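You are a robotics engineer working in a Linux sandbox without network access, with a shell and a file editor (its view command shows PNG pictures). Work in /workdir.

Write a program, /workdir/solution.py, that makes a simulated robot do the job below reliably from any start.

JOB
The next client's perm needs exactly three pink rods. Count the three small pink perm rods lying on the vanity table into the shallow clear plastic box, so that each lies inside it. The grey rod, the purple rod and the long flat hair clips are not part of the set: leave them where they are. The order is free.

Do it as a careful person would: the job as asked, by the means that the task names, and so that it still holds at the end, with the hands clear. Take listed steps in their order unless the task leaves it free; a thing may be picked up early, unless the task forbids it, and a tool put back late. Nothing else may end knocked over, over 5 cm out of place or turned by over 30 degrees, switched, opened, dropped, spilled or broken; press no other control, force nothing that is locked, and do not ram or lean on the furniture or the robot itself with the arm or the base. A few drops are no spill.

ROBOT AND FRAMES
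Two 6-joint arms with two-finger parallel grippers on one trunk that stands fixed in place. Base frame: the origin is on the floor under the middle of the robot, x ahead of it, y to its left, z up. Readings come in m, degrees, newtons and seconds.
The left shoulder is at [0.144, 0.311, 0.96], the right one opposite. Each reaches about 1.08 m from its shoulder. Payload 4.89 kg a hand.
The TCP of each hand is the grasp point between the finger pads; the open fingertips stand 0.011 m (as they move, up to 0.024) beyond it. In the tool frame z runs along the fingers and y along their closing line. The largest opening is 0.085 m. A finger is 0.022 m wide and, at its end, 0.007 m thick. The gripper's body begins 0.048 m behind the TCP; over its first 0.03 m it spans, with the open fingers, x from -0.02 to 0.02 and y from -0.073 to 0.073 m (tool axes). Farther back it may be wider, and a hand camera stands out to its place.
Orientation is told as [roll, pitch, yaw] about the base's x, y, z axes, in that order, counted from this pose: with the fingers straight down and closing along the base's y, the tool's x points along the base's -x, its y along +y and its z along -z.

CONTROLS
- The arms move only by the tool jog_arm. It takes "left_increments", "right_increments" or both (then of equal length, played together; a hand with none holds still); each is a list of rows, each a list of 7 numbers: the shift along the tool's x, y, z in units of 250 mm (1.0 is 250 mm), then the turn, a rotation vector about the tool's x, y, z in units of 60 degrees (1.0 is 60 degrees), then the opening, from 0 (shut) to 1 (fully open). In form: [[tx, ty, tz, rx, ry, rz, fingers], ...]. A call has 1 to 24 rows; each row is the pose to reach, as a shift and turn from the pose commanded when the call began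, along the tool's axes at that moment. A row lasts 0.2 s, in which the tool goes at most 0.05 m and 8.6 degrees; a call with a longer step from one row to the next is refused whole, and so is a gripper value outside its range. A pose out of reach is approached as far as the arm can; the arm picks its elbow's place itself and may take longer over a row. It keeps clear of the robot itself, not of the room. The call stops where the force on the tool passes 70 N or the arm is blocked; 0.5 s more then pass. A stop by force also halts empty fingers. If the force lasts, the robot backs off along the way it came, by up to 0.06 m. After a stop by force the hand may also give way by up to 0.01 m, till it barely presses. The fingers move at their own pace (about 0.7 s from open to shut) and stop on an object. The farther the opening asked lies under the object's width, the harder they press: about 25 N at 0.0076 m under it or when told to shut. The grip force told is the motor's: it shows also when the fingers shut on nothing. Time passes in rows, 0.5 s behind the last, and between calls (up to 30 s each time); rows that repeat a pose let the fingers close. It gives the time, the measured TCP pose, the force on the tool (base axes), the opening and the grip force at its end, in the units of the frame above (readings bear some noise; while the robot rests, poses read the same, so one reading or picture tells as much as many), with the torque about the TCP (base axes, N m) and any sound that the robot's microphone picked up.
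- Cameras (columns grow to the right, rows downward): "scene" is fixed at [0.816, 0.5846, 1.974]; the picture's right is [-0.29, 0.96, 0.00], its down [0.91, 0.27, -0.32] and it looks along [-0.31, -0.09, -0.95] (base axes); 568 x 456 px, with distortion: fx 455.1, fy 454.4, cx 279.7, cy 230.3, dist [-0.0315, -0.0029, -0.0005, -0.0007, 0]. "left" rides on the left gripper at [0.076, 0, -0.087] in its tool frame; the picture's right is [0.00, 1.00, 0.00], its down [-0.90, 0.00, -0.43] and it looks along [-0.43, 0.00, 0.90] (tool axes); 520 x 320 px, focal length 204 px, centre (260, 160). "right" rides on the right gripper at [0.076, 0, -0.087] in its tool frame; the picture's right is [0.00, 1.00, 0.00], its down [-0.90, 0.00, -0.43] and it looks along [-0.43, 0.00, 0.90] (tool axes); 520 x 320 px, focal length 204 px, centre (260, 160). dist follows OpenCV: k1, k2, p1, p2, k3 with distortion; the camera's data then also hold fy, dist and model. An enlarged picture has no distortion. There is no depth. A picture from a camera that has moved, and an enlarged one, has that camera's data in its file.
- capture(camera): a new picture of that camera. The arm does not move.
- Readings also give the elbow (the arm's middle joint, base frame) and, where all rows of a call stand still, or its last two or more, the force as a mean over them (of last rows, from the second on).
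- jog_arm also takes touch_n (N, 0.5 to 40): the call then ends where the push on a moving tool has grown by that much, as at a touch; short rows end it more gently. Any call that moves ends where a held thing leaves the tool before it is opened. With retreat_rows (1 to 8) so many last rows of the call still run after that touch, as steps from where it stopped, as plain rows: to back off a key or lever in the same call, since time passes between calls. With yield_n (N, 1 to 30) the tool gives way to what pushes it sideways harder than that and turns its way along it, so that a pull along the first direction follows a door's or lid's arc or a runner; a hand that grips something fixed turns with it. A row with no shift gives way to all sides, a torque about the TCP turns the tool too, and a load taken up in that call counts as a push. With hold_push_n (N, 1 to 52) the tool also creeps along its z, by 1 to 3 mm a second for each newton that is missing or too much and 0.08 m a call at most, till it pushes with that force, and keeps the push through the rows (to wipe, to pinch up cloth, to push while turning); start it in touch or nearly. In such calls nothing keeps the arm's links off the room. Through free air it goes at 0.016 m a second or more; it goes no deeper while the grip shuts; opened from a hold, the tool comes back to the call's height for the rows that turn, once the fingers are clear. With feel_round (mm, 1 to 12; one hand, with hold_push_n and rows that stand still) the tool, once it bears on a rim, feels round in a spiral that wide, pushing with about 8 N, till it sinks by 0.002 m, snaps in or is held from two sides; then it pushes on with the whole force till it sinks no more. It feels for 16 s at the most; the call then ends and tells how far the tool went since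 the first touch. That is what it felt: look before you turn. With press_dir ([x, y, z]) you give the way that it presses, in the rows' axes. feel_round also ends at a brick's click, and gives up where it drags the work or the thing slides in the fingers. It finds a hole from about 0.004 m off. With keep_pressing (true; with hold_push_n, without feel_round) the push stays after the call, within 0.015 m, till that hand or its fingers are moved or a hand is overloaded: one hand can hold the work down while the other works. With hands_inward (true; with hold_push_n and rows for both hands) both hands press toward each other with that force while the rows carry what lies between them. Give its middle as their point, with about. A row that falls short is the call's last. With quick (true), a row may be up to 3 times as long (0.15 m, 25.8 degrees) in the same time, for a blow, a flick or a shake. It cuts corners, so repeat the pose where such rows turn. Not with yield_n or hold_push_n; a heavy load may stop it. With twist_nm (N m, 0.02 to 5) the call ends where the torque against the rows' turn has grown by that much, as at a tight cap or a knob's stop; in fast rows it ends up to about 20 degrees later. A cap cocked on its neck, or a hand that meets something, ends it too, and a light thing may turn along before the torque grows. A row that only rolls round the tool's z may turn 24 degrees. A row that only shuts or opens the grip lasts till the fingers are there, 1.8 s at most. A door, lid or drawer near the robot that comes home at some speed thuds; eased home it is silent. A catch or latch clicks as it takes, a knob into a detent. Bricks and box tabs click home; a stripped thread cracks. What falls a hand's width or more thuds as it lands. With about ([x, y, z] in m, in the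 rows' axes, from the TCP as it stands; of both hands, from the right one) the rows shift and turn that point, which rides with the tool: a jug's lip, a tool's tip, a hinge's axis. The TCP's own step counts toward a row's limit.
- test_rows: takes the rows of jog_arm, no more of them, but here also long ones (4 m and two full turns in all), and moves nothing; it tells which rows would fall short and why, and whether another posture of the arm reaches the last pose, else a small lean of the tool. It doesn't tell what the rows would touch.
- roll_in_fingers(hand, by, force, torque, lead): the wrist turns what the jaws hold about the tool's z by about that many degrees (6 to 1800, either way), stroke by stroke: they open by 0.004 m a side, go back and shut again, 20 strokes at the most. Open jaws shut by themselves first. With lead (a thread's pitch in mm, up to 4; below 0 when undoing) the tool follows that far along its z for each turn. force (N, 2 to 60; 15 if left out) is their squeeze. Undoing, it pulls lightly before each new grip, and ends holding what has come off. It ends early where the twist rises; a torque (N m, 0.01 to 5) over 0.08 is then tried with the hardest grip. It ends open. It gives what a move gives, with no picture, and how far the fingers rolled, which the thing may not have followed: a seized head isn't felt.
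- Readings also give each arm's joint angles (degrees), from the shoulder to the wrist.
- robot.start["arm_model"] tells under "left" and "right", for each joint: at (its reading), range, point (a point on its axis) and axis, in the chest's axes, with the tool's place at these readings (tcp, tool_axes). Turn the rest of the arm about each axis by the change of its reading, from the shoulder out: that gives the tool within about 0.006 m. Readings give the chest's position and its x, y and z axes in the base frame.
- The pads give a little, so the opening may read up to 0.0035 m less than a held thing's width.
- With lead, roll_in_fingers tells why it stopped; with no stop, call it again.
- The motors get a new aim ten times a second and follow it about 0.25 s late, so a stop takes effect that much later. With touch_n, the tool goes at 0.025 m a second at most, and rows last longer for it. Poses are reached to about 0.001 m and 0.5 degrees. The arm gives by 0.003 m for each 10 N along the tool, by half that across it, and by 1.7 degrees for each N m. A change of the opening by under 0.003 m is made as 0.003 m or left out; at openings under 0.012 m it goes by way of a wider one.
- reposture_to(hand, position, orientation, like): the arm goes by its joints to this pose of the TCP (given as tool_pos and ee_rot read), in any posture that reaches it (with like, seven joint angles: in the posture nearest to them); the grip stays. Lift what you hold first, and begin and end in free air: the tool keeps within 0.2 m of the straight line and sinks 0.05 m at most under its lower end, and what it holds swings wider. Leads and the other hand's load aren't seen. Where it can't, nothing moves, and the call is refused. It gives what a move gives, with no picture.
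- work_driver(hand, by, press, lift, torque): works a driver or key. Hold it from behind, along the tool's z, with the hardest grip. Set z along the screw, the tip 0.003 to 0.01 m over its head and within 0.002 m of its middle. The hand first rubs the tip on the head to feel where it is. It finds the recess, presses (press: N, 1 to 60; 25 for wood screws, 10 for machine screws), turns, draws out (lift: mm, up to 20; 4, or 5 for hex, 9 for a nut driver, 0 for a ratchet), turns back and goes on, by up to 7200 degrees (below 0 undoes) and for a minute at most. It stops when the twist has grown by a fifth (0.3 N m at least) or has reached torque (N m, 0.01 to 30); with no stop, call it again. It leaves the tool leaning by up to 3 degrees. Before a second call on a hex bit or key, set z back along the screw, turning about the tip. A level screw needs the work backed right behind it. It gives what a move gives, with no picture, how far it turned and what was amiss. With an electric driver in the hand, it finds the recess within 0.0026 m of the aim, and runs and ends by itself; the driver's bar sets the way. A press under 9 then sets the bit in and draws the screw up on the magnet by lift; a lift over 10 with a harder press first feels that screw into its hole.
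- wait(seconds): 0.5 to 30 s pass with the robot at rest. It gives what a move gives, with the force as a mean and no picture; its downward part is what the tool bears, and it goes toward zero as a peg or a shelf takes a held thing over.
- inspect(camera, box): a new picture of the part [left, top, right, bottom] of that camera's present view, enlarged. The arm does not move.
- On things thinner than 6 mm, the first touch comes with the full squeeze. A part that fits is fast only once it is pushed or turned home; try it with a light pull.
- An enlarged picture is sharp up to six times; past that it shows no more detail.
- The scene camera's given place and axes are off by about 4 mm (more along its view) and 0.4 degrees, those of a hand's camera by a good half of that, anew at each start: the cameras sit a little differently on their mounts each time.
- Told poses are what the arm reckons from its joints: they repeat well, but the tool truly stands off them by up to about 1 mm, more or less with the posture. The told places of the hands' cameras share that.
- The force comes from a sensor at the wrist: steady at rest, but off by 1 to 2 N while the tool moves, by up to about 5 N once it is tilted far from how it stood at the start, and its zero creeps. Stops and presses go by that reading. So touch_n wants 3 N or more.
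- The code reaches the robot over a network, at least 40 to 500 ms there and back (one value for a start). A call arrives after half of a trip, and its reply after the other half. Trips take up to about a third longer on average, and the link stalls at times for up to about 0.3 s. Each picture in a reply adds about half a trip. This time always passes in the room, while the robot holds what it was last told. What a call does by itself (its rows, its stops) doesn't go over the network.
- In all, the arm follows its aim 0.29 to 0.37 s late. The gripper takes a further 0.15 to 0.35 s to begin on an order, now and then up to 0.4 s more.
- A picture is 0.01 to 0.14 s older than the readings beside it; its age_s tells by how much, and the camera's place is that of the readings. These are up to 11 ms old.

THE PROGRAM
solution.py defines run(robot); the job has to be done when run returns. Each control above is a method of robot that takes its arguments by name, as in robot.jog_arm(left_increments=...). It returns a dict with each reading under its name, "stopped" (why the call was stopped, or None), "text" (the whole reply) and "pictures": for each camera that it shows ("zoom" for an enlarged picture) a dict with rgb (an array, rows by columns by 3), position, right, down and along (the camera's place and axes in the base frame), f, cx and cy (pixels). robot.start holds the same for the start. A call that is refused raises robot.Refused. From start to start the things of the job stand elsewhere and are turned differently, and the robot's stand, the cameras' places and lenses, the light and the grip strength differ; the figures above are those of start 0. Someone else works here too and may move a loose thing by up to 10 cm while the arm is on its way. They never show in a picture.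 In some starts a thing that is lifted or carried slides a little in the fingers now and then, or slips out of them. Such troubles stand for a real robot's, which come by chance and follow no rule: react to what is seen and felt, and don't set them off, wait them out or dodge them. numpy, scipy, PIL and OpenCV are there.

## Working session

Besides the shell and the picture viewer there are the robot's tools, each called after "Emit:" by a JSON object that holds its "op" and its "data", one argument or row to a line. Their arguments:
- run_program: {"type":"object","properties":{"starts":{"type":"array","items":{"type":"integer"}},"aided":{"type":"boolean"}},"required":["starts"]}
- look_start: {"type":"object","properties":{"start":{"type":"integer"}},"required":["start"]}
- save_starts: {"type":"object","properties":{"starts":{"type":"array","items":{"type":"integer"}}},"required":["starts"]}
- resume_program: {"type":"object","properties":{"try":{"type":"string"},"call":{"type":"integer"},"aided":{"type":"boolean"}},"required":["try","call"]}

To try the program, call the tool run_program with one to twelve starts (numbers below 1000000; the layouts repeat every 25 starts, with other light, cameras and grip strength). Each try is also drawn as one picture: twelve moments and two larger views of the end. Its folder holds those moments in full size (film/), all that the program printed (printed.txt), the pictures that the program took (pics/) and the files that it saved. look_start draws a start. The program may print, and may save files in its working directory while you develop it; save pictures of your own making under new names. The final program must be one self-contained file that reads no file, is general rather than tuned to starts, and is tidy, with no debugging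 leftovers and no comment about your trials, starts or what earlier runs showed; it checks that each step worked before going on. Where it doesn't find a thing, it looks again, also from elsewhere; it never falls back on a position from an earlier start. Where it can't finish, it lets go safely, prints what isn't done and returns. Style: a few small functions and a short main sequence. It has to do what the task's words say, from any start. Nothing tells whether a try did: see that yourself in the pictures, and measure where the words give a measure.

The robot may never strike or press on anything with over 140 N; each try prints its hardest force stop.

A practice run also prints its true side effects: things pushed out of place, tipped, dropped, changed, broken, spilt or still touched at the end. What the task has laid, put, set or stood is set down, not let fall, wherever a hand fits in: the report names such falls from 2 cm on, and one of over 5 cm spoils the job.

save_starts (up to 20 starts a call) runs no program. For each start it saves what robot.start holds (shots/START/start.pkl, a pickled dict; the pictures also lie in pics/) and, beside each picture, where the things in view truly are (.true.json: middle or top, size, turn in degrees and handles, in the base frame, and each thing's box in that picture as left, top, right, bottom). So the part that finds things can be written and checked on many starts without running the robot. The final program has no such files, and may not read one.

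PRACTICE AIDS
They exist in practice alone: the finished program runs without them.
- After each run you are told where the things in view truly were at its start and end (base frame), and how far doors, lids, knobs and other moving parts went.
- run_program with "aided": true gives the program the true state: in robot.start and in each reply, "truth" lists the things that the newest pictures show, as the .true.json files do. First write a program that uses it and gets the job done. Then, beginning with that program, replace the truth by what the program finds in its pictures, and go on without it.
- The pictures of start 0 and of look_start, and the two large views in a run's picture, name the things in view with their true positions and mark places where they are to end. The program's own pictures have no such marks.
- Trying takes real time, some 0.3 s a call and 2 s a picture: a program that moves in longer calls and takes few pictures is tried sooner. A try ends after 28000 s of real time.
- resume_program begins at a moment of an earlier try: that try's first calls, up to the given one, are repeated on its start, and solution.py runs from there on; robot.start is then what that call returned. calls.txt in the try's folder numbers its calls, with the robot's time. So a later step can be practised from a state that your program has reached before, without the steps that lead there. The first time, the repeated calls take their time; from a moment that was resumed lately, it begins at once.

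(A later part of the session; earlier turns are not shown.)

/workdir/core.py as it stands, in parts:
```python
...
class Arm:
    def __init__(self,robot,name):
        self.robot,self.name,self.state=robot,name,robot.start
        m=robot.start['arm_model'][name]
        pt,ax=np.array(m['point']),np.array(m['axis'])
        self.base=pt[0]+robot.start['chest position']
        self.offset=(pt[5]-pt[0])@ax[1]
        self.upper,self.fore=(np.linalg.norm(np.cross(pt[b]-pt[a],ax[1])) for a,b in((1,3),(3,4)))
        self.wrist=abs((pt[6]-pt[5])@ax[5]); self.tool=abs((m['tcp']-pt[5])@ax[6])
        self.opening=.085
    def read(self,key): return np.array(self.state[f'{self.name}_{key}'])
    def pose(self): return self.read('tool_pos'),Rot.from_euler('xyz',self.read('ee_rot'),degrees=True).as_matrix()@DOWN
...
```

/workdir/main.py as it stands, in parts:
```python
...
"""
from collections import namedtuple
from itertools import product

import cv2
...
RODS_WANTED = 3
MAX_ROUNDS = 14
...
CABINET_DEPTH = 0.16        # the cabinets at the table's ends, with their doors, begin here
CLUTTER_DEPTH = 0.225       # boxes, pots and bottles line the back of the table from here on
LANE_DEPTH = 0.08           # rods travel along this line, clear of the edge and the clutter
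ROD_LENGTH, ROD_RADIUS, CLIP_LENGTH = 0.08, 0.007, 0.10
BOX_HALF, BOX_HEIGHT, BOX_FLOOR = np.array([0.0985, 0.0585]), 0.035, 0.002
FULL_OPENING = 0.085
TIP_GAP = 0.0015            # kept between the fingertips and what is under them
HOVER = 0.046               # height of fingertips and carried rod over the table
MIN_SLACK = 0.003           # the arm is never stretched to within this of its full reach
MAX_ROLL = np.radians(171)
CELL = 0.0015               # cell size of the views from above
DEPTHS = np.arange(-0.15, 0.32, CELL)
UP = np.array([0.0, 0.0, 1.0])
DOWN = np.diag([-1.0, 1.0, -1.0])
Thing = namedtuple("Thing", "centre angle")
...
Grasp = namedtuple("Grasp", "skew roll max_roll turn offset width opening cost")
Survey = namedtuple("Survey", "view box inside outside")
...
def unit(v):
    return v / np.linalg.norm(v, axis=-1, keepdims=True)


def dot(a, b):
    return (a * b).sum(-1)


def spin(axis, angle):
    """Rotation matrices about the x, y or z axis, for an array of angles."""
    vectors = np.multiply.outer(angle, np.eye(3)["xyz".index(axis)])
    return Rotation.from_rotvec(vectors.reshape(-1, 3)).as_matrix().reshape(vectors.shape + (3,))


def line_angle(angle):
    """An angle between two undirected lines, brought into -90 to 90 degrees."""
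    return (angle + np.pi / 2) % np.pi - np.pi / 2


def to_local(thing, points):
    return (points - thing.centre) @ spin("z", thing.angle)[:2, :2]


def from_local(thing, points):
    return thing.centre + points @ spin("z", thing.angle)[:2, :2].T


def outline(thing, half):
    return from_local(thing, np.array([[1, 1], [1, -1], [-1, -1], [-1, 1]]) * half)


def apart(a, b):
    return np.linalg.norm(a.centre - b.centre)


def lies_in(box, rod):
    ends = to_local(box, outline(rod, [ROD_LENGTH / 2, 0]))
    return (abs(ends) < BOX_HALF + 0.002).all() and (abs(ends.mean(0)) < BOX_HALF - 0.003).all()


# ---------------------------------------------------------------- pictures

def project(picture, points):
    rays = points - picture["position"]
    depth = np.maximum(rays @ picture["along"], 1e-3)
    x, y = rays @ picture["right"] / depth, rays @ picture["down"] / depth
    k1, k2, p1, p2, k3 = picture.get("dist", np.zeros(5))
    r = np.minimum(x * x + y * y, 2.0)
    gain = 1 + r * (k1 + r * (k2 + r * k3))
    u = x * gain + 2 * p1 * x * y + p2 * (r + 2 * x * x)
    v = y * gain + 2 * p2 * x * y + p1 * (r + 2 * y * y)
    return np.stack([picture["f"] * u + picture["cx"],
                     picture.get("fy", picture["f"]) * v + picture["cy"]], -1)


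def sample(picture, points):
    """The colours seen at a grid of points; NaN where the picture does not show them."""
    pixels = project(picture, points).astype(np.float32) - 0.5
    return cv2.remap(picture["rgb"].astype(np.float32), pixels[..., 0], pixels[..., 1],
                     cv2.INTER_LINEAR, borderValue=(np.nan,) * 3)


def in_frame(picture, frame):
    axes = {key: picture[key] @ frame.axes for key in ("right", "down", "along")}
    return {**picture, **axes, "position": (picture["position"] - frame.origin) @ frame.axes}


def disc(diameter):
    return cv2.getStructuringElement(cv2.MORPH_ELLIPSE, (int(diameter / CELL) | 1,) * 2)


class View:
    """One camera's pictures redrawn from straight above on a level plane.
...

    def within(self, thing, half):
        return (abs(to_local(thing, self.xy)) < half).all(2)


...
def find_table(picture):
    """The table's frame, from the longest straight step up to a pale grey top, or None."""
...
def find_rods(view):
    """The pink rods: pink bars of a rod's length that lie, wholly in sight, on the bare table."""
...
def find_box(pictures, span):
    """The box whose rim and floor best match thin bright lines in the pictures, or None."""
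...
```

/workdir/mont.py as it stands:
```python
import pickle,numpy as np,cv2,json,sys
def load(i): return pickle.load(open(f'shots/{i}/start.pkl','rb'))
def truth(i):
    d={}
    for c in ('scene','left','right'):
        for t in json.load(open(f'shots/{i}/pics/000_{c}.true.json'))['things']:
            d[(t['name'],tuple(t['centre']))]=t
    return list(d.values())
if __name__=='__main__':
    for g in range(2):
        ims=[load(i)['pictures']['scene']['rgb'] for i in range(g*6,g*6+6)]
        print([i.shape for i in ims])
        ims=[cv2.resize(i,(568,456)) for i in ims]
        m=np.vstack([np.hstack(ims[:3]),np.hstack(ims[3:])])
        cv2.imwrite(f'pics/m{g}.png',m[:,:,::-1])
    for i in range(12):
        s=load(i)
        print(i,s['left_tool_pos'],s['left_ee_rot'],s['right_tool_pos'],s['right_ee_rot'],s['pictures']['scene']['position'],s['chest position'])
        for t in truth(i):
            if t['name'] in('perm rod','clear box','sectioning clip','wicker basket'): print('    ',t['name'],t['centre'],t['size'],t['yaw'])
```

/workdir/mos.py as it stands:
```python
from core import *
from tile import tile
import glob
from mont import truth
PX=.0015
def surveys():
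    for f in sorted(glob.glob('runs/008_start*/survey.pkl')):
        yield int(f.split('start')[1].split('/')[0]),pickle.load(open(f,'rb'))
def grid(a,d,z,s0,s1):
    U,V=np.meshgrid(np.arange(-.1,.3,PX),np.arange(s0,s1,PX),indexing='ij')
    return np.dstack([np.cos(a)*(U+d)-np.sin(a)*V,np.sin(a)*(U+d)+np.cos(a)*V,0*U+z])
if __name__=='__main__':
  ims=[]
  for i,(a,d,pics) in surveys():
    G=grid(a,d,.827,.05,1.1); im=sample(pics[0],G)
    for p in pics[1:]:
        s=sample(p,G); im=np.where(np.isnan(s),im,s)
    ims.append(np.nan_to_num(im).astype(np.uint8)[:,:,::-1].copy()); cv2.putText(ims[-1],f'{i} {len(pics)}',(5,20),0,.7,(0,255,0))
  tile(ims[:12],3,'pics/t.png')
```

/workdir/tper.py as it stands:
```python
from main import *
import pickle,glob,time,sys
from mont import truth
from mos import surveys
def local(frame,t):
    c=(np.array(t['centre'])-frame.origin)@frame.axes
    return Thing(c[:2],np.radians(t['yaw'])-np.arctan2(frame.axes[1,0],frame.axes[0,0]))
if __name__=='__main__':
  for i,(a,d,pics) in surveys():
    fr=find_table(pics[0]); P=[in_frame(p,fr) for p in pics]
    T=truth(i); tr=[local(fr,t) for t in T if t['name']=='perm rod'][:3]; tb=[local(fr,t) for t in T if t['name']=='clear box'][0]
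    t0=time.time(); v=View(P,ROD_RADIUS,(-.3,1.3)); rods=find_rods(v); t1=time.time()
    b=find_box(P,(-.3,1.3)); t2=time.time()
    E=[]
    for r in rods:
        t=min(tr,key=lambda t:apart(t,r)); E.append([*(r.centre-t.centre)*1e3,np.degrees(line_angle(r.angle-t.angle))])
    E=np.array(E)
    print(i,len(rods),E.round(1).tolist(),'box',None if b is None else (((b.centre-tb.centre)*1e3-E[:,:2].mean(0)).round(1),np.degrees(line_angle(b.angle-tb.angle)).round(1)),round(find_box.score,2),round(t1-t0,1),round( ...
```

```bash
cd /workdir; cat > part2.py <<'E'


# ---------------------------------------------------------------- the hand and the arms

def tip_reach(opening):
    """How far the fingertips stand beyond the TCP; they swing forward as they close."""
    return 0.024 - 0.057 + np.sqrt(0.057 ** 2 - (opening / 2 - 0.006) ** 2)


def fingertips(opening):
    """The lowest corners of both fingers, in the tool's frame."""
    return np.array([[x, side * (opening / 2 + out), tip_reach(opening) - back]
                     for x, side, (out, back) in product((-0.011, 0.011), (-1, 1), ((0.007, 0), (0.014, 0.007)))])


def finger_balls(opening, side):
    """One finger and its linkage as rows of x, y, z, radius in the tool's frame."""
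    y, z = opening / 2, tip_reach(opening)
    pad = [[x, y + out, z - back, radius] for x in (-0.006, 0.006)
           for out, back, radius in ((0.004, 0.004, 0.005), (0.007, 0.014, 0.007), (0.007, 0.028, 0.007))]
    knuckle = np.array([0, y + 0.024, z - 0.049, 0.009])
    crank = np.array([0, 0.058 + 0.07 * opening, -0.07 - 0.24 * opening, 0.009])
    linkage = [[0, y + 0.008, z - 0.045, 0.014], knuckle, (knuckle + crank) / 2, crank, [0, 0.02, -0.075, 0.021]]
    return np.array(pad + linkage) * [1, side, 1, 1]


BODY_BALLS = np.array([[0, 0, -0.135, 0.045], [0, 0, -0.18, 0.042], [0, 0, -0.242, 0.055],
                       [-0.043, 0, -0.1, 0.024], [0.082, 0, -0.1, 0.021]])
ROD_BALLS = np.array([[x, 0, 0, ROD_RADIUS] for x in np.linspace(-0.036, 0.036, 7)])


def hand_balls(*openings):
    return np.vstack([BODY_BALLS] + [finger_balls(g, side) for g in openings for side in (-1, 1)])


def placed(balls, position, rotation):
    """Balls carried to an array of poses."""
    centres = position[..., None, :] + balls[:, :3] @ np.swapaxes(rotation, -1, -2)
    return np.concatenate([centres, np.broadcast_to(balls[:, 3:], centres.shape[:-1] + (1,))], -1)


def hide(picture, balls):
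    """Blank out the outline of a group of balls in a picture."""
    corners = balls[:, None, :3] + balls[:, None, 3:] * np.array(list(product((-1, 1), repeat=3)))
    pixels = project(picture, corners.reshape(-1, 3)).clip(-5000, 5000).astype(np.int32)
    mask = cv2.fillConvexPoly(np.zeros(picture["rgb"].shape[:2], np.uint8), cv2.convexHull(pixels), 1)
    return {**picture, "rgb": np.where(mask[..., None] > 0, np.nan, picture["rgb"])}


def finger_offset(picture, position, rotation, opening):
    """How far the fingers seem to stand off the tool's middle: the camera's sideways error."""
    shifts = np.arange(-0.005, 0.005, 0.0002)
    across = opening / 2 + np.arange(-0.004, 0.018, 0.0002)
    along = tip_reach(opening) - np.arange(0.008, 0.03, 0.001)

    def edges(side, shift):
        y, z = np.meshgrid(side * across + shift, along)
        points = position + np.dstack([0 * y + 0.011, y, z]) @ rotation.T
        return np.diff(np.median(np.nan_to_num(sample(picture, points)).mean(2), axis=0))

    return shifts[np.argmax([edges(-1, shift) @ edges(1, shift) for shift in shifts])]


class Arm:
    """One arm: its geometry, its moves and its camera. Poses are a position and a rotation."""

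    def __init__(self, robot, name, frame):
        self.robot, self.name, self.frame, self.state = robot, name, frame, robot.start
        model = robot.start["arm_model"][name]
        point, axis = np.array(model["point"]), np.array(model["axis"])
        self.base = (point[0] + robot.start["chest position"] - frame.origin) @ frame.axes
        self.offset = (point[5] - point[0]) @ axis[1]
        self.length = np.linalg.norm(np.cross(point[3:5] - point[[1, 3]], axis[1]), axis=1).sum()
        self.wrist = abs((point[6] - point[5]) @ axis[5])
        self.tool = abs((model["tcp"] - point[5]) @ axis[6])
        self.opening = FULL_OPENING
        position, rotation = self.pose()
        self.home = self.base + 0.3 * unit((position - self.base) * [1, 1, 0]) + 0.16 * UP, rotation

    def read(self, key):
        return np.array(self.state[f"{self.name}_{key}"])

    def pose(self):
        rotation = Rotation.from_euler("xyz", self.read("ee_rot"), degrees=True).as_matrix() @ DOWN
        return (self.read("tool_pos") - self.frame.origin) @ self.frame.axes, self.frame.axes.T @ rotation

    def links(self, position, pointing):
        """The way from the shoulder to the forearm's end, and the wrist link's direction."""
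        wrist = position - self.tool * pointing - self.base
        radius = np.maximum(np.hypot(wrist[..., 0], wrist[..., 1]), abs(self.offset))
        heading = np.arctan2(wrist[..., 1], wrist[..., 0]) - np.arcsin(self.offset / radius)
        side = np.stack([-np.sin(heading), np.cos(heading), 0 * heading], -1)
        out = unit(np.cross(pointing, side))
        return wrist - self.wrist * out - self.offset * side, out

    def slack(self, position, pointing):
        return self.length - np.linalg.norm(self.links(position, pointing)[0], axis=-1)

    def roll(self, position, rotation):
        out = self.links(position, rotation[..., 2])[1]
        return np.arctan2(-dot(rotation[..., 1], out), -dot(rotation[..., 0], out))

    def forearm_balls(self, position, rotation):
        span = self.links(position, rotation[..., 2])[0][..., None, :]
        centres = self.base + span * [[1, 1, 1], [0.8, 0.8, 1], [0.6, 0.6, 1]]
        return np.concatenate([centres, np.full(centres.shape[:-1] + (1,), 0.07)], -1)

    def strain(self, position, rotation):
        """The cost of poses near the end of the reach or of the wrist's roll; infinite beyond."""
        slack, roll = self.slack(position, rotation[..., 2]), abs(self.roll(position, rotation))
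        cost = (np.maximum(0.025 - slack, 0) / 0.01) ** 2 + 0.5 * (roll / MAX_ROLL) ** 2
        return np.where((slack > MIN_SLACK) & (roll < MAX_ROLL), cost, np.inf)

    def drawn_in(self, position, pointing, slack):
        """Positions pulled toward the shoulder just far enough to leave that much slack."""
        for _ in range(4):
            short = np.maximum(slack - self.slack(position, pointing), 0)
            position = position - short[..., None] * unit((position - self.base) * [1, 1, 0])
        return position

    def follow(self, positions, rotations, **guard):
        """Run along a finely sampled path; False if a touch, a block or a slip ended it."""
        turns = Rotation.from_matrix(np.swapaxes(rotations[:-1], 1, 2) @ rotations[1:]).magnitude()
        rows = np.cumsum(np.maximum(np.linalg.norm(np.diff(positions, axis=0), axis=1) / 0.035, turns / 0.12))
        marks = np.append(np.arange(0.4, rows[-1] - 0.3, 1), np.maximum(rows[-1] - [0.3, 0, 0], 0))
        picks = np.searchsorted(rows, marks) + 1
        for part in np.array_split(picks, (len(picks) + 23) // 24):
            position, rotation = self.pose()
            shifts = (positions[part] - position) @ rotation / 0.25
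            turns = Rotation.from_matrix(rotation.T @ rotations[part]).as_rotvec(degrees=True) / 60
            if not self.jog(np.hstack([shifts, turns]), **guard):
                return False
        return np.linalg.norm(self.pose()[0] - positions[-1]) < 0.01

    def jog(self, rows, **guard):
        rows = [[*map(float, row), float(self.opening / FULL_OPENING)] for row in rows]
        self.state = self.robot.jog_arm(**{f"{self.name}_increments": rows}, **guard)
        return not self.state["stopped"]

    def move(self, position, rotation, **guard):
        """Go straight to a pose, rolling the wrist the way that keeps it within its range."""
        start, turned = self.pose()
        t = np.linspace(0, 1, 400)[:, None]
        pointing = unit(turned[:, 2] + t * (rotation[:, 2] - turned[:, 2]))
        positions = self.drawn_in(start + t * (position - start), pointing, MIN_SLACK / 2)
        roll = (1 - t) * self.roll(start, turned) + t * self.roll(position, rotation)
        out = self.links(positions, pointing)[1]
        x = -np.cos(roll) * out - np.sin(roll) * np.cross(out, pointing)
        return self.follow(positions, np.stack([x, np.cross(pointing, x), pointing], -1), **guard)

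    def grip(self, opening):
        self.opening = opening
        self.jog(np.zeros((1, 6)))

    def rise(self):
        """Lift the fingertips to the hovering height."""
        position, rotation = self.pose()
        lowest = position[2] + (fingertips(self.read("opening")) @ rotation[2]).min()
        return lowest > HOVER - 0.005 or self.move(position + (HOVER - lowest) * UP, rotation)

    def gate(self, position, rotation):
        """The place in front of the table's edge by which a pose over the table is entered."""
        gate = np.array([min(position[0] - 0.05, -0.03), position[1], max(position[2], 0.2)])
        return self.drawn_in(gate, rotation[:, 2], 0.02), rotation

    def enter(self, position, rotation):
        return self.move(*self.gate(position, rotation)) and self.move(position, rotation)

    def park(self):
        """Withdraw the empty hand from the table and from the scene camera's line of sight."""
        position, rotation = self.pose()
        if position[2] < 0.22 and not (self.rise() and self.move(*self.gate(*self.pose()))):
            return False
        return self.move(*self.home)

    def look(self):
        """A picture of the hand's camera, trued up on the fingers and with them blanked out."""
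        picture = in_frame(self.robot.capture(camera=self.name)["pictures"][self.name], self.frame)
        (position, rotation), opening = self.pose(), self.read("opening")
        picture["position"] -= finger_offset(picture, position, rotation, opening) * rotation[:, 1]
        for side in (-1, 1):
            picture = hide(picture, placed(finger_balls(opening, side), position, rotation))
        return picture


# ---------------------------------------------------------------- planning

def rod_poses(places):
    """Poses of a rod's own frame from rows of x, y, z, direction, roll about its axis."""
    return places[..., :3], spin("z", places[..., 3]) @ spin("x", places[..., 4])


def tool_poses(grasp, places):
    position, rotation = rod_poses(places)
    return position + rotation @ grasp.offset, rotation @ grasp.turn


def make_grasp(skew, pitch, roll, quarter_turns):
    """A grasp in the rod's frame, by its sides (even quarter turns) or by its ends (odd).

    With skew, the closing fingers swing the rod round by that angle.
    """
    by_ends = quarter_turns % 2 == 1
    turn = spin("x", roll) @ spin("y", pitch) @ spin("z", quarter_turns * np.pi / 2) @ DOWN
    width = ROD_LENGTH if by_ends else 2 * ROD_RADIUS
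    opening = FULL_OPENING if by_ends else min(0.034 + 0.06 * abs(skew), FULL_OPENING)
    height = TIP_GAP - min((fingertips(g) @ turn[2]).min() for g in (width, (width + opening) / 2, opening))
    pad = np.array([[x, 0, tip_reach(width) - back] for x in np.linspace(-0.011, 0.011, 12)
                    for back in np.linspace(0, 0.012, 7)]) @ turn.T
    touching = np.average(pad, axis=0, weights=np.exp(-((pad[:, 2] + height - ROD_RADIUS) / 0.003) ** 2))
    offset = np.array([-touching[0], -touching[1], height - ROD_RADIUS])
    cost = (np.arccos(-turn[2, 2]) / 0.35) ** 2 + (skew / 0.35) ** 2 + (4 if by_ends else (roll / 0.2) ** 2)
    return Grasp(skew, roll, 0.9 if by_ends else 0.28, turn, offset, width, opening, cost)


def all_grasps():
    leans = np.radians([0, 8, 15, 21, 27, 32, 36, 40, 44, 48])
    leans = np.append(leans, -leans[1:])
    skews, rolls = np.radians(np.arange(-48, 49, 8)), np.radians([-15, -8, 0, 8, 15])
    sides = [make_grasp(skew, pitch, roll, turns) for skew, pitch, roll, turns in product(skews, leans, rolls, (0, 2))
             if abs(roll) <= 0.28 - 0.4 * abs(skew) or roll == 0]
    return sides + [make_grasp(0.0, 0.0, lean, turns) for lean, turns in product(leans, (1, 3))]


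class Obstacles:
    """What the hand must keep clear of, as layers of footprints that each have a height."""

    def __init__(self, view, box, rods, taken):
        self.view = view
        in_box = view.within(box, BOX_HALF + 0.02)
        rough = abs(view.bright - cv2.blur(view.bright, (15, 15))) > 0.1
        things = view.seen & (~view.bare | rough) & (view.x > 0.015) & ~in_box
        things = cv2.morphologyEx(things.astype(np.uint8), cv2.MORPH_CLOSE, disc(0.01))
        bulky = (cv2.morphologyEx(things, cv2.MORPH_OPEN, disc(0.03)) > 0) & (view.x > 0.1)
        low = cv2.morphologyEx(things, cv2.MORPH_OPEN, disc(0.004)) > 0
        low &= ~view.within(taken, [ROD_LENGTH / 2 + 0.012, ROD_RADIUS + 0.012])
        for rod in rods:
            low |= view.within(rod, [ROD_LENGTH / 2, ROD_RADIUS])
        walls = view.within(box, BOX_HALF + 0.002) & ~view.within(box, BOX_HALF - 0.003)
        self.layers = [(self.distances(low), 0.018, 0.008), (self.distances(walls), BOX_HEIGHT, 0.012),
                       (self.distances(bulky | (view.x > CLUTTER_DEPTH)), 0.09, 0.016),
                       (self.distances(view.x > CLUTTER_DEPTH + 0.03), 0.19, 0.01),
                       (self.distances(self.cabinets(view, box)), 2.0, 0.02)]

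    @staticmethod
    def cabinets(view, box):
        """The ground behind the cabinets' front line, from the first orange or unseen stretch outward."""
        suspect = ~view.seen | ((view.red > 0.45) & (view.blue < -0.33))
        suspect = suspect[DEPTHS > CLUTTER_DEPTH + 0.02].mean(0) > 0.5
        y = view.y[0]
        first = y[suspect & (y < box.centre[1] - 0.25)].max(initial=y[0])
        last = y[suspect & (y > box.centre[1] + 0.25)].min(initial=y[-1])
        return (view.x > CABINET_DEPTH) & ((view.y < first + 0.02) | (view.y > last - 0.02))

    @staticmethod
    def distances(mask):
        outer, inner = (cv2.distanceTransform(m.astype(np.uint8), cv2.DIST_L2, 5) for m in (~mask, mask))
        return np.clip((outer - inner) * CELL, -1, 1)

    def cost(self, balls):
        """Grows as the balls (last two axes) come within each layer's margin."""
        cells = np.rint((balls[..., :2] - self.view.xy[0, 0]) / CELL).astype(int)
        i, j = np.moveaxis(cells.clip(0, np.array(self.view.x.shape) - 1), -1, 0)
        total = 0
        for distances, height, margin in self.layers:
            beside, above = distances[i, j], balls[..., 2] - height
            gap = np.where((beside > 0) & (above > 0), np.hypot(beside, above), np.maximum(beside, above))
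            total = total + ((np.clip(margin + balls[..., 3] - gap, 0, 0.05) / 0.005) ** 2).sum(-1)
        return total


def pose_cost(arm, obstacles, balls, position, rotation):
    """The cost of tool poses, with the balls that ride on the tool."""
    balls = np.concatenate([placed(balls, position, rotation), arm.forearm_balls(position, rotation)], -2)
    body = balls[..., :len(BODY_BALLS), :]
    scrapes = (body[..., 2] - body[..., 3] < 0.012).any(-1)
    return np.where(scrapes, np.inf, obstacles.cost(balls) + arm.strain(position, rotation))


def grasp_place(grasp, rod, height=0.0):
    return np.array([*rod.centre, ROD_RADIUS + height, rod.angle + grasp.skew, 0.0])


def held_rod(grasp):
    """The rod's balls in the tool's frame."""
    return placed(ROD_BALLS, -grasp.turn.T @ grasp.offset, grasp.turn.T)


def release_opening(grasp):
    return min(grasp.width + 0.011, FULL_OPENING)


def at_height(grasp, places, floor):
    """The places, with the rod as low as it and the fingertips can go over that floor."""
    tips = grasp.offset + fingertips(release_opening(grasp)) @ grasp.turn.T
    lowest = np.minimum((spin("x", places[..., 4])[..., 2, :] @ tips.T).min(-1), -ROD_RADIUS)
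    return np.concatenate([places[..., :2], (floor - lowest)[..., None], places[..., 3:]], -1)


def carry_path(grasp, start, goal, samples):
    """Places of the rod, level and low, from start to goal by way of the lane."""
    way = goal[1] - start[1]
    via = [LANE_DEPTH, start[1] + np.sign(way) * min(2 * max(LANE_DEPTH - start[0], 0), abs(way) / 2)]
    corners = np.array([start[:2], via if abs(way) > 0.13 else start[:2], goal[:2]])
    run = np.append(0, np.cumsum(np.linalg.norm(np.diff(corners, axis=0), axis=1) + 1e-6))
    t = np.linspace(0, 1, samples)
    places = start + t[:, None] * (goal - start)
    places[:, :2] = np.transpose([np.interp(t * run[-1], run, corners[:, k]) for k in (0, 1)])
    return at_height(grasp, places, HOVER)


def plan_spot(arm, grasp, start, box, obstacles, noise):
    """The best place in the box for a rod held at start: (cost, place)."""
    rolls = [r for r in np.radians(np.arange(-48, 49, 8)) if abs(grasp.roll + r) < grasp.max_roll]
    directions = start[3] + (box.angle + np.radians(np.arange(0, 360, 15)) - start[3] + np.pi) % (2 * np.pi) - np.pi
    grid = np.array(list(product(np.linspace(-0.06, 0.06, 9), np.linspace(-0.026, 0.026, 5), [0], directions, rolls)))
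    ends = abs(grid[:, :2]) + abs(spin("z", grid[:, 3] - box.angle)[:, :2, 0]) * ROD_LENGTH / 2
    places = np.hstack([from_local(box, grid[:, :2]), grid[:, 2:]])[(ends < BOX_HALF - 0.012).all(1)]
    places = at_height(grasp, places, BOX_FLOOR + TIP_GAP)
    position, rotation = tool_poses(grasp, places)
    balls = np.vstack([hand_balls(release_opening(grasp)), held_rod(grasp)])
    costs = (pose_cost(arm, obstacles, balls, position, rotation)
             + 0.5 * (np.arccos(np.clip(-rotation[:, 2, 2], -1, 1)) / 0.35) ** 2
             + (np.maximum(0.045 - places[:, 0], 0) / 0.03) ** 2
             + ((places[:, 2] - BOX_FLOOR - ROD_RADIUS) / 0.006) ** 2
             + 0.2 * abs(places[:, 3] - start[3]) + 2 * np.linalg.norm(places[:, :2] - start[:2], axis=1)
             + 0.6 * abs(np.sin(2 * (places[:, 3] - box.angle))) + noise(len(places)))
    best = np.inf, None
    for k in np.argsort(costs)[:40]:
        if costs[k] >= best[0]:
            break
        poses = tool_poses(grasp, carry_path(grasp, start, places[k], 25))
        if (abs(np.diff(arm.roll(*poses))) < 1).all():
            total = costs[k] + pose_cost(arm, obstacles, balls, *poses).mean()
            best = min(best, (total, places[k]), key=lambda option: option[0])
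    return best


def plan_move(arms, grasps, rod, box, obstacles, noise):
    """The arm and the grasp that take this rod into the box most safely, or None."""
    floor = BOX_FLOOR if lies_in(box, rod) else 0.0
    best = np.inf, None
    for arm in arms:
        costs = noise(len(grasps))
        for k, grasp in enumerate(grasps):
            position, rotation = tool_poses(grasp, grasp_place(grasp, rod, floor))
            costs[k] += grasp.cost + arm.strain(position + HOVER * UP, rotation) / 2
            if costs[k] < best[0]:
                balls = np.vstack([hand_balls(grasp.opening, (grasp.opening + grasp.width) / 2), held_rod(grasp)])
                costs[k] += pose_cost(arm, obstacles, balls, position, rotation)
        for rank, k in enumerate(np.argsort(costs)[:120]):
            if costs[k] >= best[0] or (rank > 20 and best[1] and best[1][0] is arm):
                break
            start = grasp_place(grasps[k], rod)
            total = costs[k] + plan_spot(arm, grasps[k], start, box, obstacles, noise)[0]
            best = min(best, (total, (arm, grasps[k])), key=lambda option: option[0])
    plan_move.cost = best[0]
    return best[1]


# ---------------------------------------------------------------- the job

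class Job:
    def __init__(self, robot, frame):
        self.robot, self.frame = robot, frame
        self.arms = [Arm(robot, name, frame) for name in ("left", "right")]
        self.grasps = all_grasps()
        self.scene_error = np.zeros(2)      # learnt where both cameras have seen the same rod
        self.misses = []                    # where an attempt has failed
        self.random = np.random.default_rng(0)
        reach = [(arm.base[1], np.sqrt(max(1.12 ** 2 - arm.base[0] ** 2, 0))) for arm in self.arms]
        self.span = min(y - r for y, r in reach), max(y + r for y, r in reach)

    def missed(self, rod):
        return sum(apart(rod, miss) < 0.03 for miss in self.misses)

    def scene_pictures(self, span):
        """The scene camera's picture, and enlarged ones along that stretch of the table."""
        whole = in_frame(self.robot.capture(camera="scene")["pictures"]["scene"], self.frame)
        pictures, size = [whole], whole["rgb"].shape[1::-1]
        for y in np.arange(span[0] + 0.17, span[1] + 0.1, 0.33):
            middle = project(whole, np.array([[0.1, y + step, 0] for step in (-0.13, 0, 0.13)]))
            if ((middle > 0) & (middle < size)).all(1).any():
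                corners = project(whole, np.array(list(product((-0.1, 0.28), (y - 0.19, y + 0.19), [0]))))
                part = [int(v) for v in np.clip([corners.min(0), corners.max(0)], 0, size).ravel()]
                pictures.append(in_frame(self.robot.inspect(camera="scene", box=part)["pictures"]["zoom"], self.frame))
        return [{**p, "position": p["position"] - [*self.scene_error, 0]} for p in pictures]

    def hand_pictures(self):
        """Pictures from above all along the table, as far as each arm reaches."""
        for arm in self.arms:
            arm.opening = FULL_OPENING
            for y in np.arange(*self.span, 0.2):
                position = np.array([0.0, y, 0.24])
                way = position - arm.base
                if way[1] * arm.offset < 0.02 and abs(way[1]) > 0.3 and way[0] < 0.3 and abs(y) > 1:
                    continue
                yield from ()

    def survey(self):
        """Find the box and the pink rods, in it and outside it."""
        pictures = self.scene_pictures(self.span)
        view = View(pictures, ROD_RADIUS, self.span)
        box, rods = find_box(pictures, self.span), find_rods(view)
        inside = [rod for rod in rods if box and lies_in(box, rod)]
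        return Survey(view, box, inside, [rod for rod in rods if not (box and lies_in(box, rod))])

    def pick(self, arm, grasp, rod, floor):
        """Check the rod from close by and lift it. Gives the rod as it was found, or None."""
        arm.opening = grasp.opening
        if not arm.enter(*tool_poses(grasp, grasp_place(grasp, rod, HOVER))):
            return None
        near = find_rods(View([arm.look()], ROD_RADIUS, rod.centre[1] + np.array([-0.15, 0.15])))
        seen = min(near, key=lambda other: apart(other, rod), default=None)
        if seen is None or apart(seen, rod) > 0.028 or abs(line_angle(seen.angle - rod.angle)) > 0.2:
            log("rod not where it was", rod, near)
            return None
        self.scene_error += rod.centre - seen.centre
        seen = Thing(seen.centre, rod.angle + line_angle(seen.angle - rod.angle))
        hover, goal = (tool_poses(grasp, grasp_place(grasp, seen, height)) for height in (0.025, floor))
        if not np.isfinite(arm.strain(*hover) + arm.strain(*goal)) or not arm.move(*hover):
            log("strain")
            return None
        if not arm.move(*goal, touch_n=6) and arm.pose()[0][2] > goal[0][2] + 0.002:
            log("early touch", arm.pose()[0] - goal[0], arm.state["stopped"])
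            return None
        error = arm.pose()[0] - goal[0]
        arm.grip(0.0)
        log("grasp", arm.name, "err", error * 1e3, "open", arm.read("opening"), arm.read("force"), "seen", seen)
        if not (self.holds(arm, grasp) and arm.rise() and self.holds(arm, grasp)):
            log("lost at lift", arm.read("opening"), arm.state["stopped"])
            return None
        return seen

    @staticmethod
    def holds(arm, grasp):
        return abs(arm.read("opening") - grasp.width) < 0.006

    def carry(self, arm, grasp, start, goal):
        return arm.follow(*tool_poses(grasp, carry_path(grasp, start, goal, 400))) and self.holds(arm, grasp)

    def set_down(self, arm, grasp, place):
        """Lower the rod and let go; False, with the rod lifted again, if it meets something early."""
        position, rotation = tool_poses(grasp, place)
        arm.move(position, rotation, touch_n=5)
        log("down", (arm.pose()[0] - position) * 1e3, arm.state["stopped"], arm.read("opening"), arm.read("force"))
        if self.holds(arm, grasp) and arm.pose()[0][2] > position[2] + 0.008:
            arm.move(*tool_poses(grasp, at_height(grasp, place, HOVER)))
            return False
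        arm.grip(release_opening(grasp))
        return True

    def deliver(self, arm, grasp, rod, survey, shift, noise):
        """Carry the held rod to the box, check the box from close by and lay the rod in it."""
        origin = place = grasp_place(grasp, rod)
        box = Thing(survey.box.centre + shift, survey.box.angle)
        others = [Thing(other.centre + shift, other.angle) for other in survey.inside]
        view = survey.view.shifted(shift)
        for _ in range(5):
            goal = plan_spot(arm, grasp, place, box, Obstacles(view, box, others, rod), noise)[1]
            if goal is None:
                break
            if not self.carry(arm, grasp, place, goal):
                log("carry ended", arm.state["stopped"], arm.read("opening"))
                return False
            place, span = goal, box.centre[1] + np.array([-0.26, 0.26])
            picture = hide(arm.look(), placed(held_rod(grasp), *arm.pose()))
            seen = find_box([picture], span)
            log("box", box, seen, find_box.score)
            seen = seen or find_box(self.scene_pictures(span), span)
            if seen is None:
                break
            seen = Thing(seen.centre, box.angle + line_angle(seen.angle - box.angle))
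            moved = np.linalg.norm(outline(seen, BOX_HALF) - outline(box, BOX_HALF), axis=1).max()
            if moved < 0.005 and self.set_down(arm, grasp, place):
                return True
            others = [Thing(from_local(seen, to_local(box, other.centre)), other.angle + seen.angle - box.angle)
                      for other in others] if moved > 0.025 else others
            others += find_rods(View([picture], ROD_RADIUS, span))
            box = seen
        if self.carry(arm, grasp, place, origin):
            self.set_down(arm, grasp, origin)
        return False

    def move_one(self, survey):
        """Move the farthest rod that has given the least trouble; False if none can be moved."""
        for rod in sorted(survey.outside, key=lambda rod: (
                self.missed(rod), -min(np.linalg.norm(rod.centre - arm.base[:2]) for arm in self.arms))):
            def noise(count):
                return self.random.random(count) * 3 * self.missed(rod)

            others = [other for other in survey.inside + survey.outside if other is not rod]
            plan = plan_move(self.arms, self.grasps, rod, survey.box,
                             Obstacles(survey.view, survey.box, others, rod), noise)
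            if plan is None:
                continue
            arm, grasp = plan
            log("plan", rod, arm.name, "skew/lean/roll", np.degrees([grasp.skew, np.arccos(-grasp.turn[2, 2]), grasp.roll]), grasp.width, plan_move.cost)
            floor = BOX_FLOOR * (abs(to_local(survey.box, rod.centre)) < BOX_HALF).all()
            held = self.pick(arm, grasp, rod, floor)
            if held is None or not self.deliver(arm, grasp, held, survey, held.centre - rod.centre, noise):
                self.misses.append(rod)
                arm.grip(grasp.opening)
            return arm.park()
        return False


def run(robot):
    frame = next(filter(None, (find_table(robot.start["pictures"][name]) for name in ("scene", "left", "right"))), None)
    if frame is None:
        print("Not done: the table was not found; no rod was moved.")
        return
    log.frame = frame
    job = Job(robot, frame)
    for arm in job.arms:
        arm.park()
    survey = job.survey()
    for _ in range(MAX_ROUNDS):
        if len(survey.inside) >= RODS_WANTED or survey.box is None or not job.move_one(survey):
            break
        survey = job.survey()
    if len(survey.inside) == RODS_WANTED:
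        print("Done: three pink rods lie in the box.")
    else:
        print(f"Not done: {len(survey.inside)} of {RODS_WANTED} pink rods were seen in the box.")
E
python3 - <<'E'
s=open('/workdir/main.py').read()
s=s.replace('''    def within(self, thing, half):
''','''    def shifted(self, shift):
        view = copy(self)
        view.xy = self.xy + shift
        view.x, view.y = view.xy[..., 0], view.xy[..., 1]
        return view

    def within(self, thing, half):
''').replace("from collections import namedtuple\n","from collections import namedtuple\nfrom copy import copy\n")
s+=open('/workdir/part2.py').read()
open('/workdir/main.py','w').write(s)
E
cat > dev.py <<'E'


import pickle, traceback
def _fmt(x):
    if isinstance(x,Thing): return f'({x.centre[0]:.3f},{x.centre[1]:.3f},{np.degrees(line_angle(x.angle)):.0f})'
    if isinstance(x,list): return '['+' '.join(map(_fmt,x))+']'
    if isinstance(x,np.ndarray) and x.ndim: return '['+' '.join(f'{v:.1f}' for v in x.ravel())+']'
    if isinstance(x,(float,np.floating,np.ndarray)): return f'{float(x):.4g}'
    return str(x)[:150]
def log(*a):
    with open('log.txt','a') as f: f.write(f'[{len(log.calls)}] '+' '.join(map(_fmt,a))+'\n')
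log.calls=[]
class _Rec:
    def __init__(s,r): s.r=r; s.start=r.start; s.Refused=r.Refused
    def __getattr__(s,n):
        def f(**k):
            o=getattr(s.r,n)(**k); log.calls.append((n,k,o))
            if o.get('stopped'): log('STOP',n,o['stopped'])
            if 'sound' in o.get('text','') or 'heard' in o.get('text',''): log('SOUND',[l for l in o['text'].split('\n') if 'sound' in l or 'heard' in l])
            return o
        return f
_run=run
def run(robot):
    try: _run(_Rec(robot))
    finally: pickle.dump((robot.start,log.calls),open('rec.pkl','wb'))
E
cat > tplan.py <<'E'
import main,sys
from tper import *
from mont import load
class Fake:
    def __init__(s,st): s.start=st
for i,(a,d,pics) in surveys():
    fr=find_table(pics[0]); P=[in_frame(p,fr) for p in pics]
    job=Job(Fake(load(i)),fr)
    v=View(P,ROD_RADIUS,job.span); rods=find_rods(v); tb=local(fr,[t for t in truth(i) if t['name']=='clear box'][0])
    for r in rods:
        t=time.time(); ob=Obstacles(v,tb,[o for o in rods if o is not r],r)
        arm,g=plan_move(job.arms,job.grasps,r,tb,ob,np.zeros)
        c,pl=plan_spot(arm,g,grasp_place(g,r),tb,ob,np.zeros)
        p,R=tool_poses(g,grasp_place(g,r))
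        print(i,r.centre.round(2),round(np.degrees(line_angle(r.angle))),arm.name,np.degrees([g.skew,np.arccos(-g.turn[2,2]),g.roll,arm.roll(p,R)]).round(),g.width,'slack %.3f cost %.1f spot %.1f'%(arm.slack(p,R[:,2]),plan_move.cost,c),to_local(tb,pl[:2]).round(3),np.degrees([line_angle(pl[3]-tb.angle),pl[4]]).round(),round(time.time()-t,1))
E
python3 tplan.py
```

```text
26 [0.08 0.34] -13 left [  0.   0.   0. -19.] 0.014 slack 0.385 cost 0.6 spot 0.6 [ 0.015 -0.013] [0. 0.] 1.1
26 [0.07 0.7 ] 56 left [  0.   0.   0. -76.] 0.08 slack 0.332 cost 5.0 spot 0.8 [-0.015  0.026] [0. 0.] 1.4
26 [0.12 0.41] 6 left [ 0.  0.  0. -7.] 0.014 slack 0.349 cost 0.4 spot 0.4 [ 0.03  -0.013] [-0.  0.] 0.9
28 [0.05 0.32] -25 left [  0.   0.   0. -33.] 0.014 slack 0.063 cost 0.6 spot 0.6 [0.03  0.013] [0. 0.] 1.6
28 [0.05 0.75] 56 left [-8. 15.  0. 15.] 0.014 slack 0.031 cost 1.7 spot 1.0 [ 0.03  -0.013] [0. 0.] 0.9
28 [0.19 0.41] -82 right [  0.  31. -15.  32.] 0.014 slack 0.082 cost 38.1 spot 1.8 [0.03 0.  ] [ 0. 16.] 1.3
29 [0.04 0.76] -67 left [  0.  27. -27.  -9.] 0.08 slack 0.030 cost 7.6 spot 1.8 [-0.015 -0.013] [0. 0.] 0.7
29 [0.04 0.2 ] 88 right [  0.   0.   0. -44.] 0.08 slack 0.362 cost 5.0 spot 0.9 [ 0.015 -0.026] [0. 0.] 1.4
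29 [0.11 0.37] 12 right [  0.   0.   0. -36.] 0.014 slack 0.184 cost 0.6 spot 0.6 [ 0.045 -0.   ] [90.  0.] 1.2
31 [0.04 0.74] 42 left [0. 8. 0. 8.] 0.014 slack 0.024 cost 1.2 spot 0.7 [ 0.03  -0.013] [0. 0.] 0.9
31 [0.1  0.24] -88 right [ 0.  0.  0. 47.] 0.014 slack 0.336 cost 1.2 spot 1.1 [0.03 0.  ] [-90.  -8.] 1.8
31 [0.19 0.32] 69 right [  0.  21. -21. -71.] 0.08 slack 0.238 cost 28.0 spot 1.5 [-0.015  0.026] [ 0. 16.] 2.1
32 [0.07 0.73] 68 left [-16.  33.  -8.  24.] 0.014 slack 0.020 cost 6.5 spot 2.1 [ 0.015 -0.   ] [-90.   0.] 1.4
32 [0.12 0.31] 38 right [ 0.  0.  0. -5.] 0.014 slack 0.216 cost 0.5 spot 0.5 [-0.045  0.   ] [-90.   0.] 1.4
32 [0.17 0.41] 75 right [-48.  36.   0. 160.] 0.014 slack 0.234 cost 508.4 spot 60.7 [ 0.03  -0.013] [15.  0.] 2.3
33 [0.01 0.68] 89 left [  0.  31. -15.  24.] 0.014 slack 0.367 cost 18.2 spot 1.3 [-0.015 -0.   ] [-90.  16.] 1.4
33 [0.04 0.42] -72 left [0. 0. 0. 1.] 0.08 slack 0.425 cost 4.7 spot 0.7 [-0.015 -0.026] [0. 0.] 1.1
33 [0.1  0.33] -64 left [-40.  48.   0.  43.] 0.014 slack 0.300 cost 308.3 spot 45.0 [-0.03  0.  ] [0. 0.] 2.6
35 [0.04 0.89] 34 left [ 0. 32.  0. -6.] 0.014 slack 0.032 cost 4.4 spot 1.9 [0. 0.] [0. 0.] 1.1
35 [0.04 0.47] -31 left [  0.   8.   0. -50.] 0.014 slack 0.073 cost 0.9 spot 0.7 [0.015 0.013] [0. 0.] 2.4
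35 [0.19 0.5 ] -4 right [-24.  15.   0. -85.] 0.014 slack 0.053 cost 15.3 spot 1.9 [ 0.015 -0.   ] [90.  8.] 2.5
39 [0.11 0.87] 7 left [  8.  45.  -8. -23.] 0.014 slack 0.016 cost 10.0 spot 3.1 [-0.045 -0.   ] [-90.   8.] 1.1
39 [0.15 0.41] -38 right [-8.  0.  0. 83.] 0.014 slack 0.150 cost 1.1 spot 0.6 [ 0.03  -0.013] [0. 0.] 1.5
39 [0.18 0.25] 43 right [ 0. 17. 15. -0.] 0.014 slack 0.292 cost 3.8 spot 0.9 [0.045 0.   ] [-90. -16.] 1.3
40 [0.03 0.83] -76 left [-16.  22.  -8.  52.] 0.014 slack 0.031 cost 3.7 spot 1.3 [ 0.045 -0.   ] [90.  8.] 1.2
40 [0.18 0.33] 7 left [  0.  31. -15.  -3.] 0.014 slack 0.031 cost 28.7 spot 1.9 [-0.045  0.   ] [-90.  16.] 1.7
40 [0.2  0.25] 42 right [ 0. 50. 15.  9.] 0.014 slack 0.428 cost 59.9 spot 5.2 [-0.03  0.  ] [-90. -16.] 1.3
42 [0.02 0.7 ] 85 left [  0.   0.   0. -50.] 0.08 slack 0.376 cost 4.9 spot 0.8 [0.015 0.013] [0. 0.] 1.4
42 [0.07 0.28] -30 left [ -8.   8.   0. -35.] 0.014 slack 0.342 cost 2.9 spot 0.9 [-0.    -0.013] [0. 0.] 1.3
42 [0.18 0.21] 38 left [ 8. 17.  8. 56.] 0.014 slack 0.312 cost 4.1 spot 1.2 [-0.    -0.013] [ 0. -8.] 1.1
45 [0.07 0.2 ] -1 left [ 8.  0.  0. 16.] 0.014 slack 0.306 cost 1.2 spot 0.5 [0.045 0.   ] [-90.   0.] 0.9
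45 [0.09 0.7 ] 15 left [  0.  17.  15. -28.] 0.014 slack 0.285 cost 18.8 spot 4.5 [-0.03  -0.013] [ -0. -16.] 1.7
45 [0.16 0.26] -62 left [   0.   48.  -48. -150.] 0.08 slack 0.354 cost 486.5 spot 36.1 [-0.015 -0.013] [ 0. 48.] 3.1
48 [0.05 0.15] 17 right [  0.   0.   0. -22.] 0.014 slack 0.415 cost 0.8 spot 0.8 [ 0.015 -0.013] [0. 0.] 1.7
48 [0.1  0.31] -4 right [  0.   0.   0. -52.] 0.014 slack 0.252 cost 0.6 spot 0.5 [ 0.015 -0.013] [0. 0.] 1.2
48 [0.11 0.64] -15 left [-16.  28.  -8. -60.] 0.014 slack 0.030 cost 8.0 spot 1.6 [0.03  0.013] [0. 8.] 1.2
```

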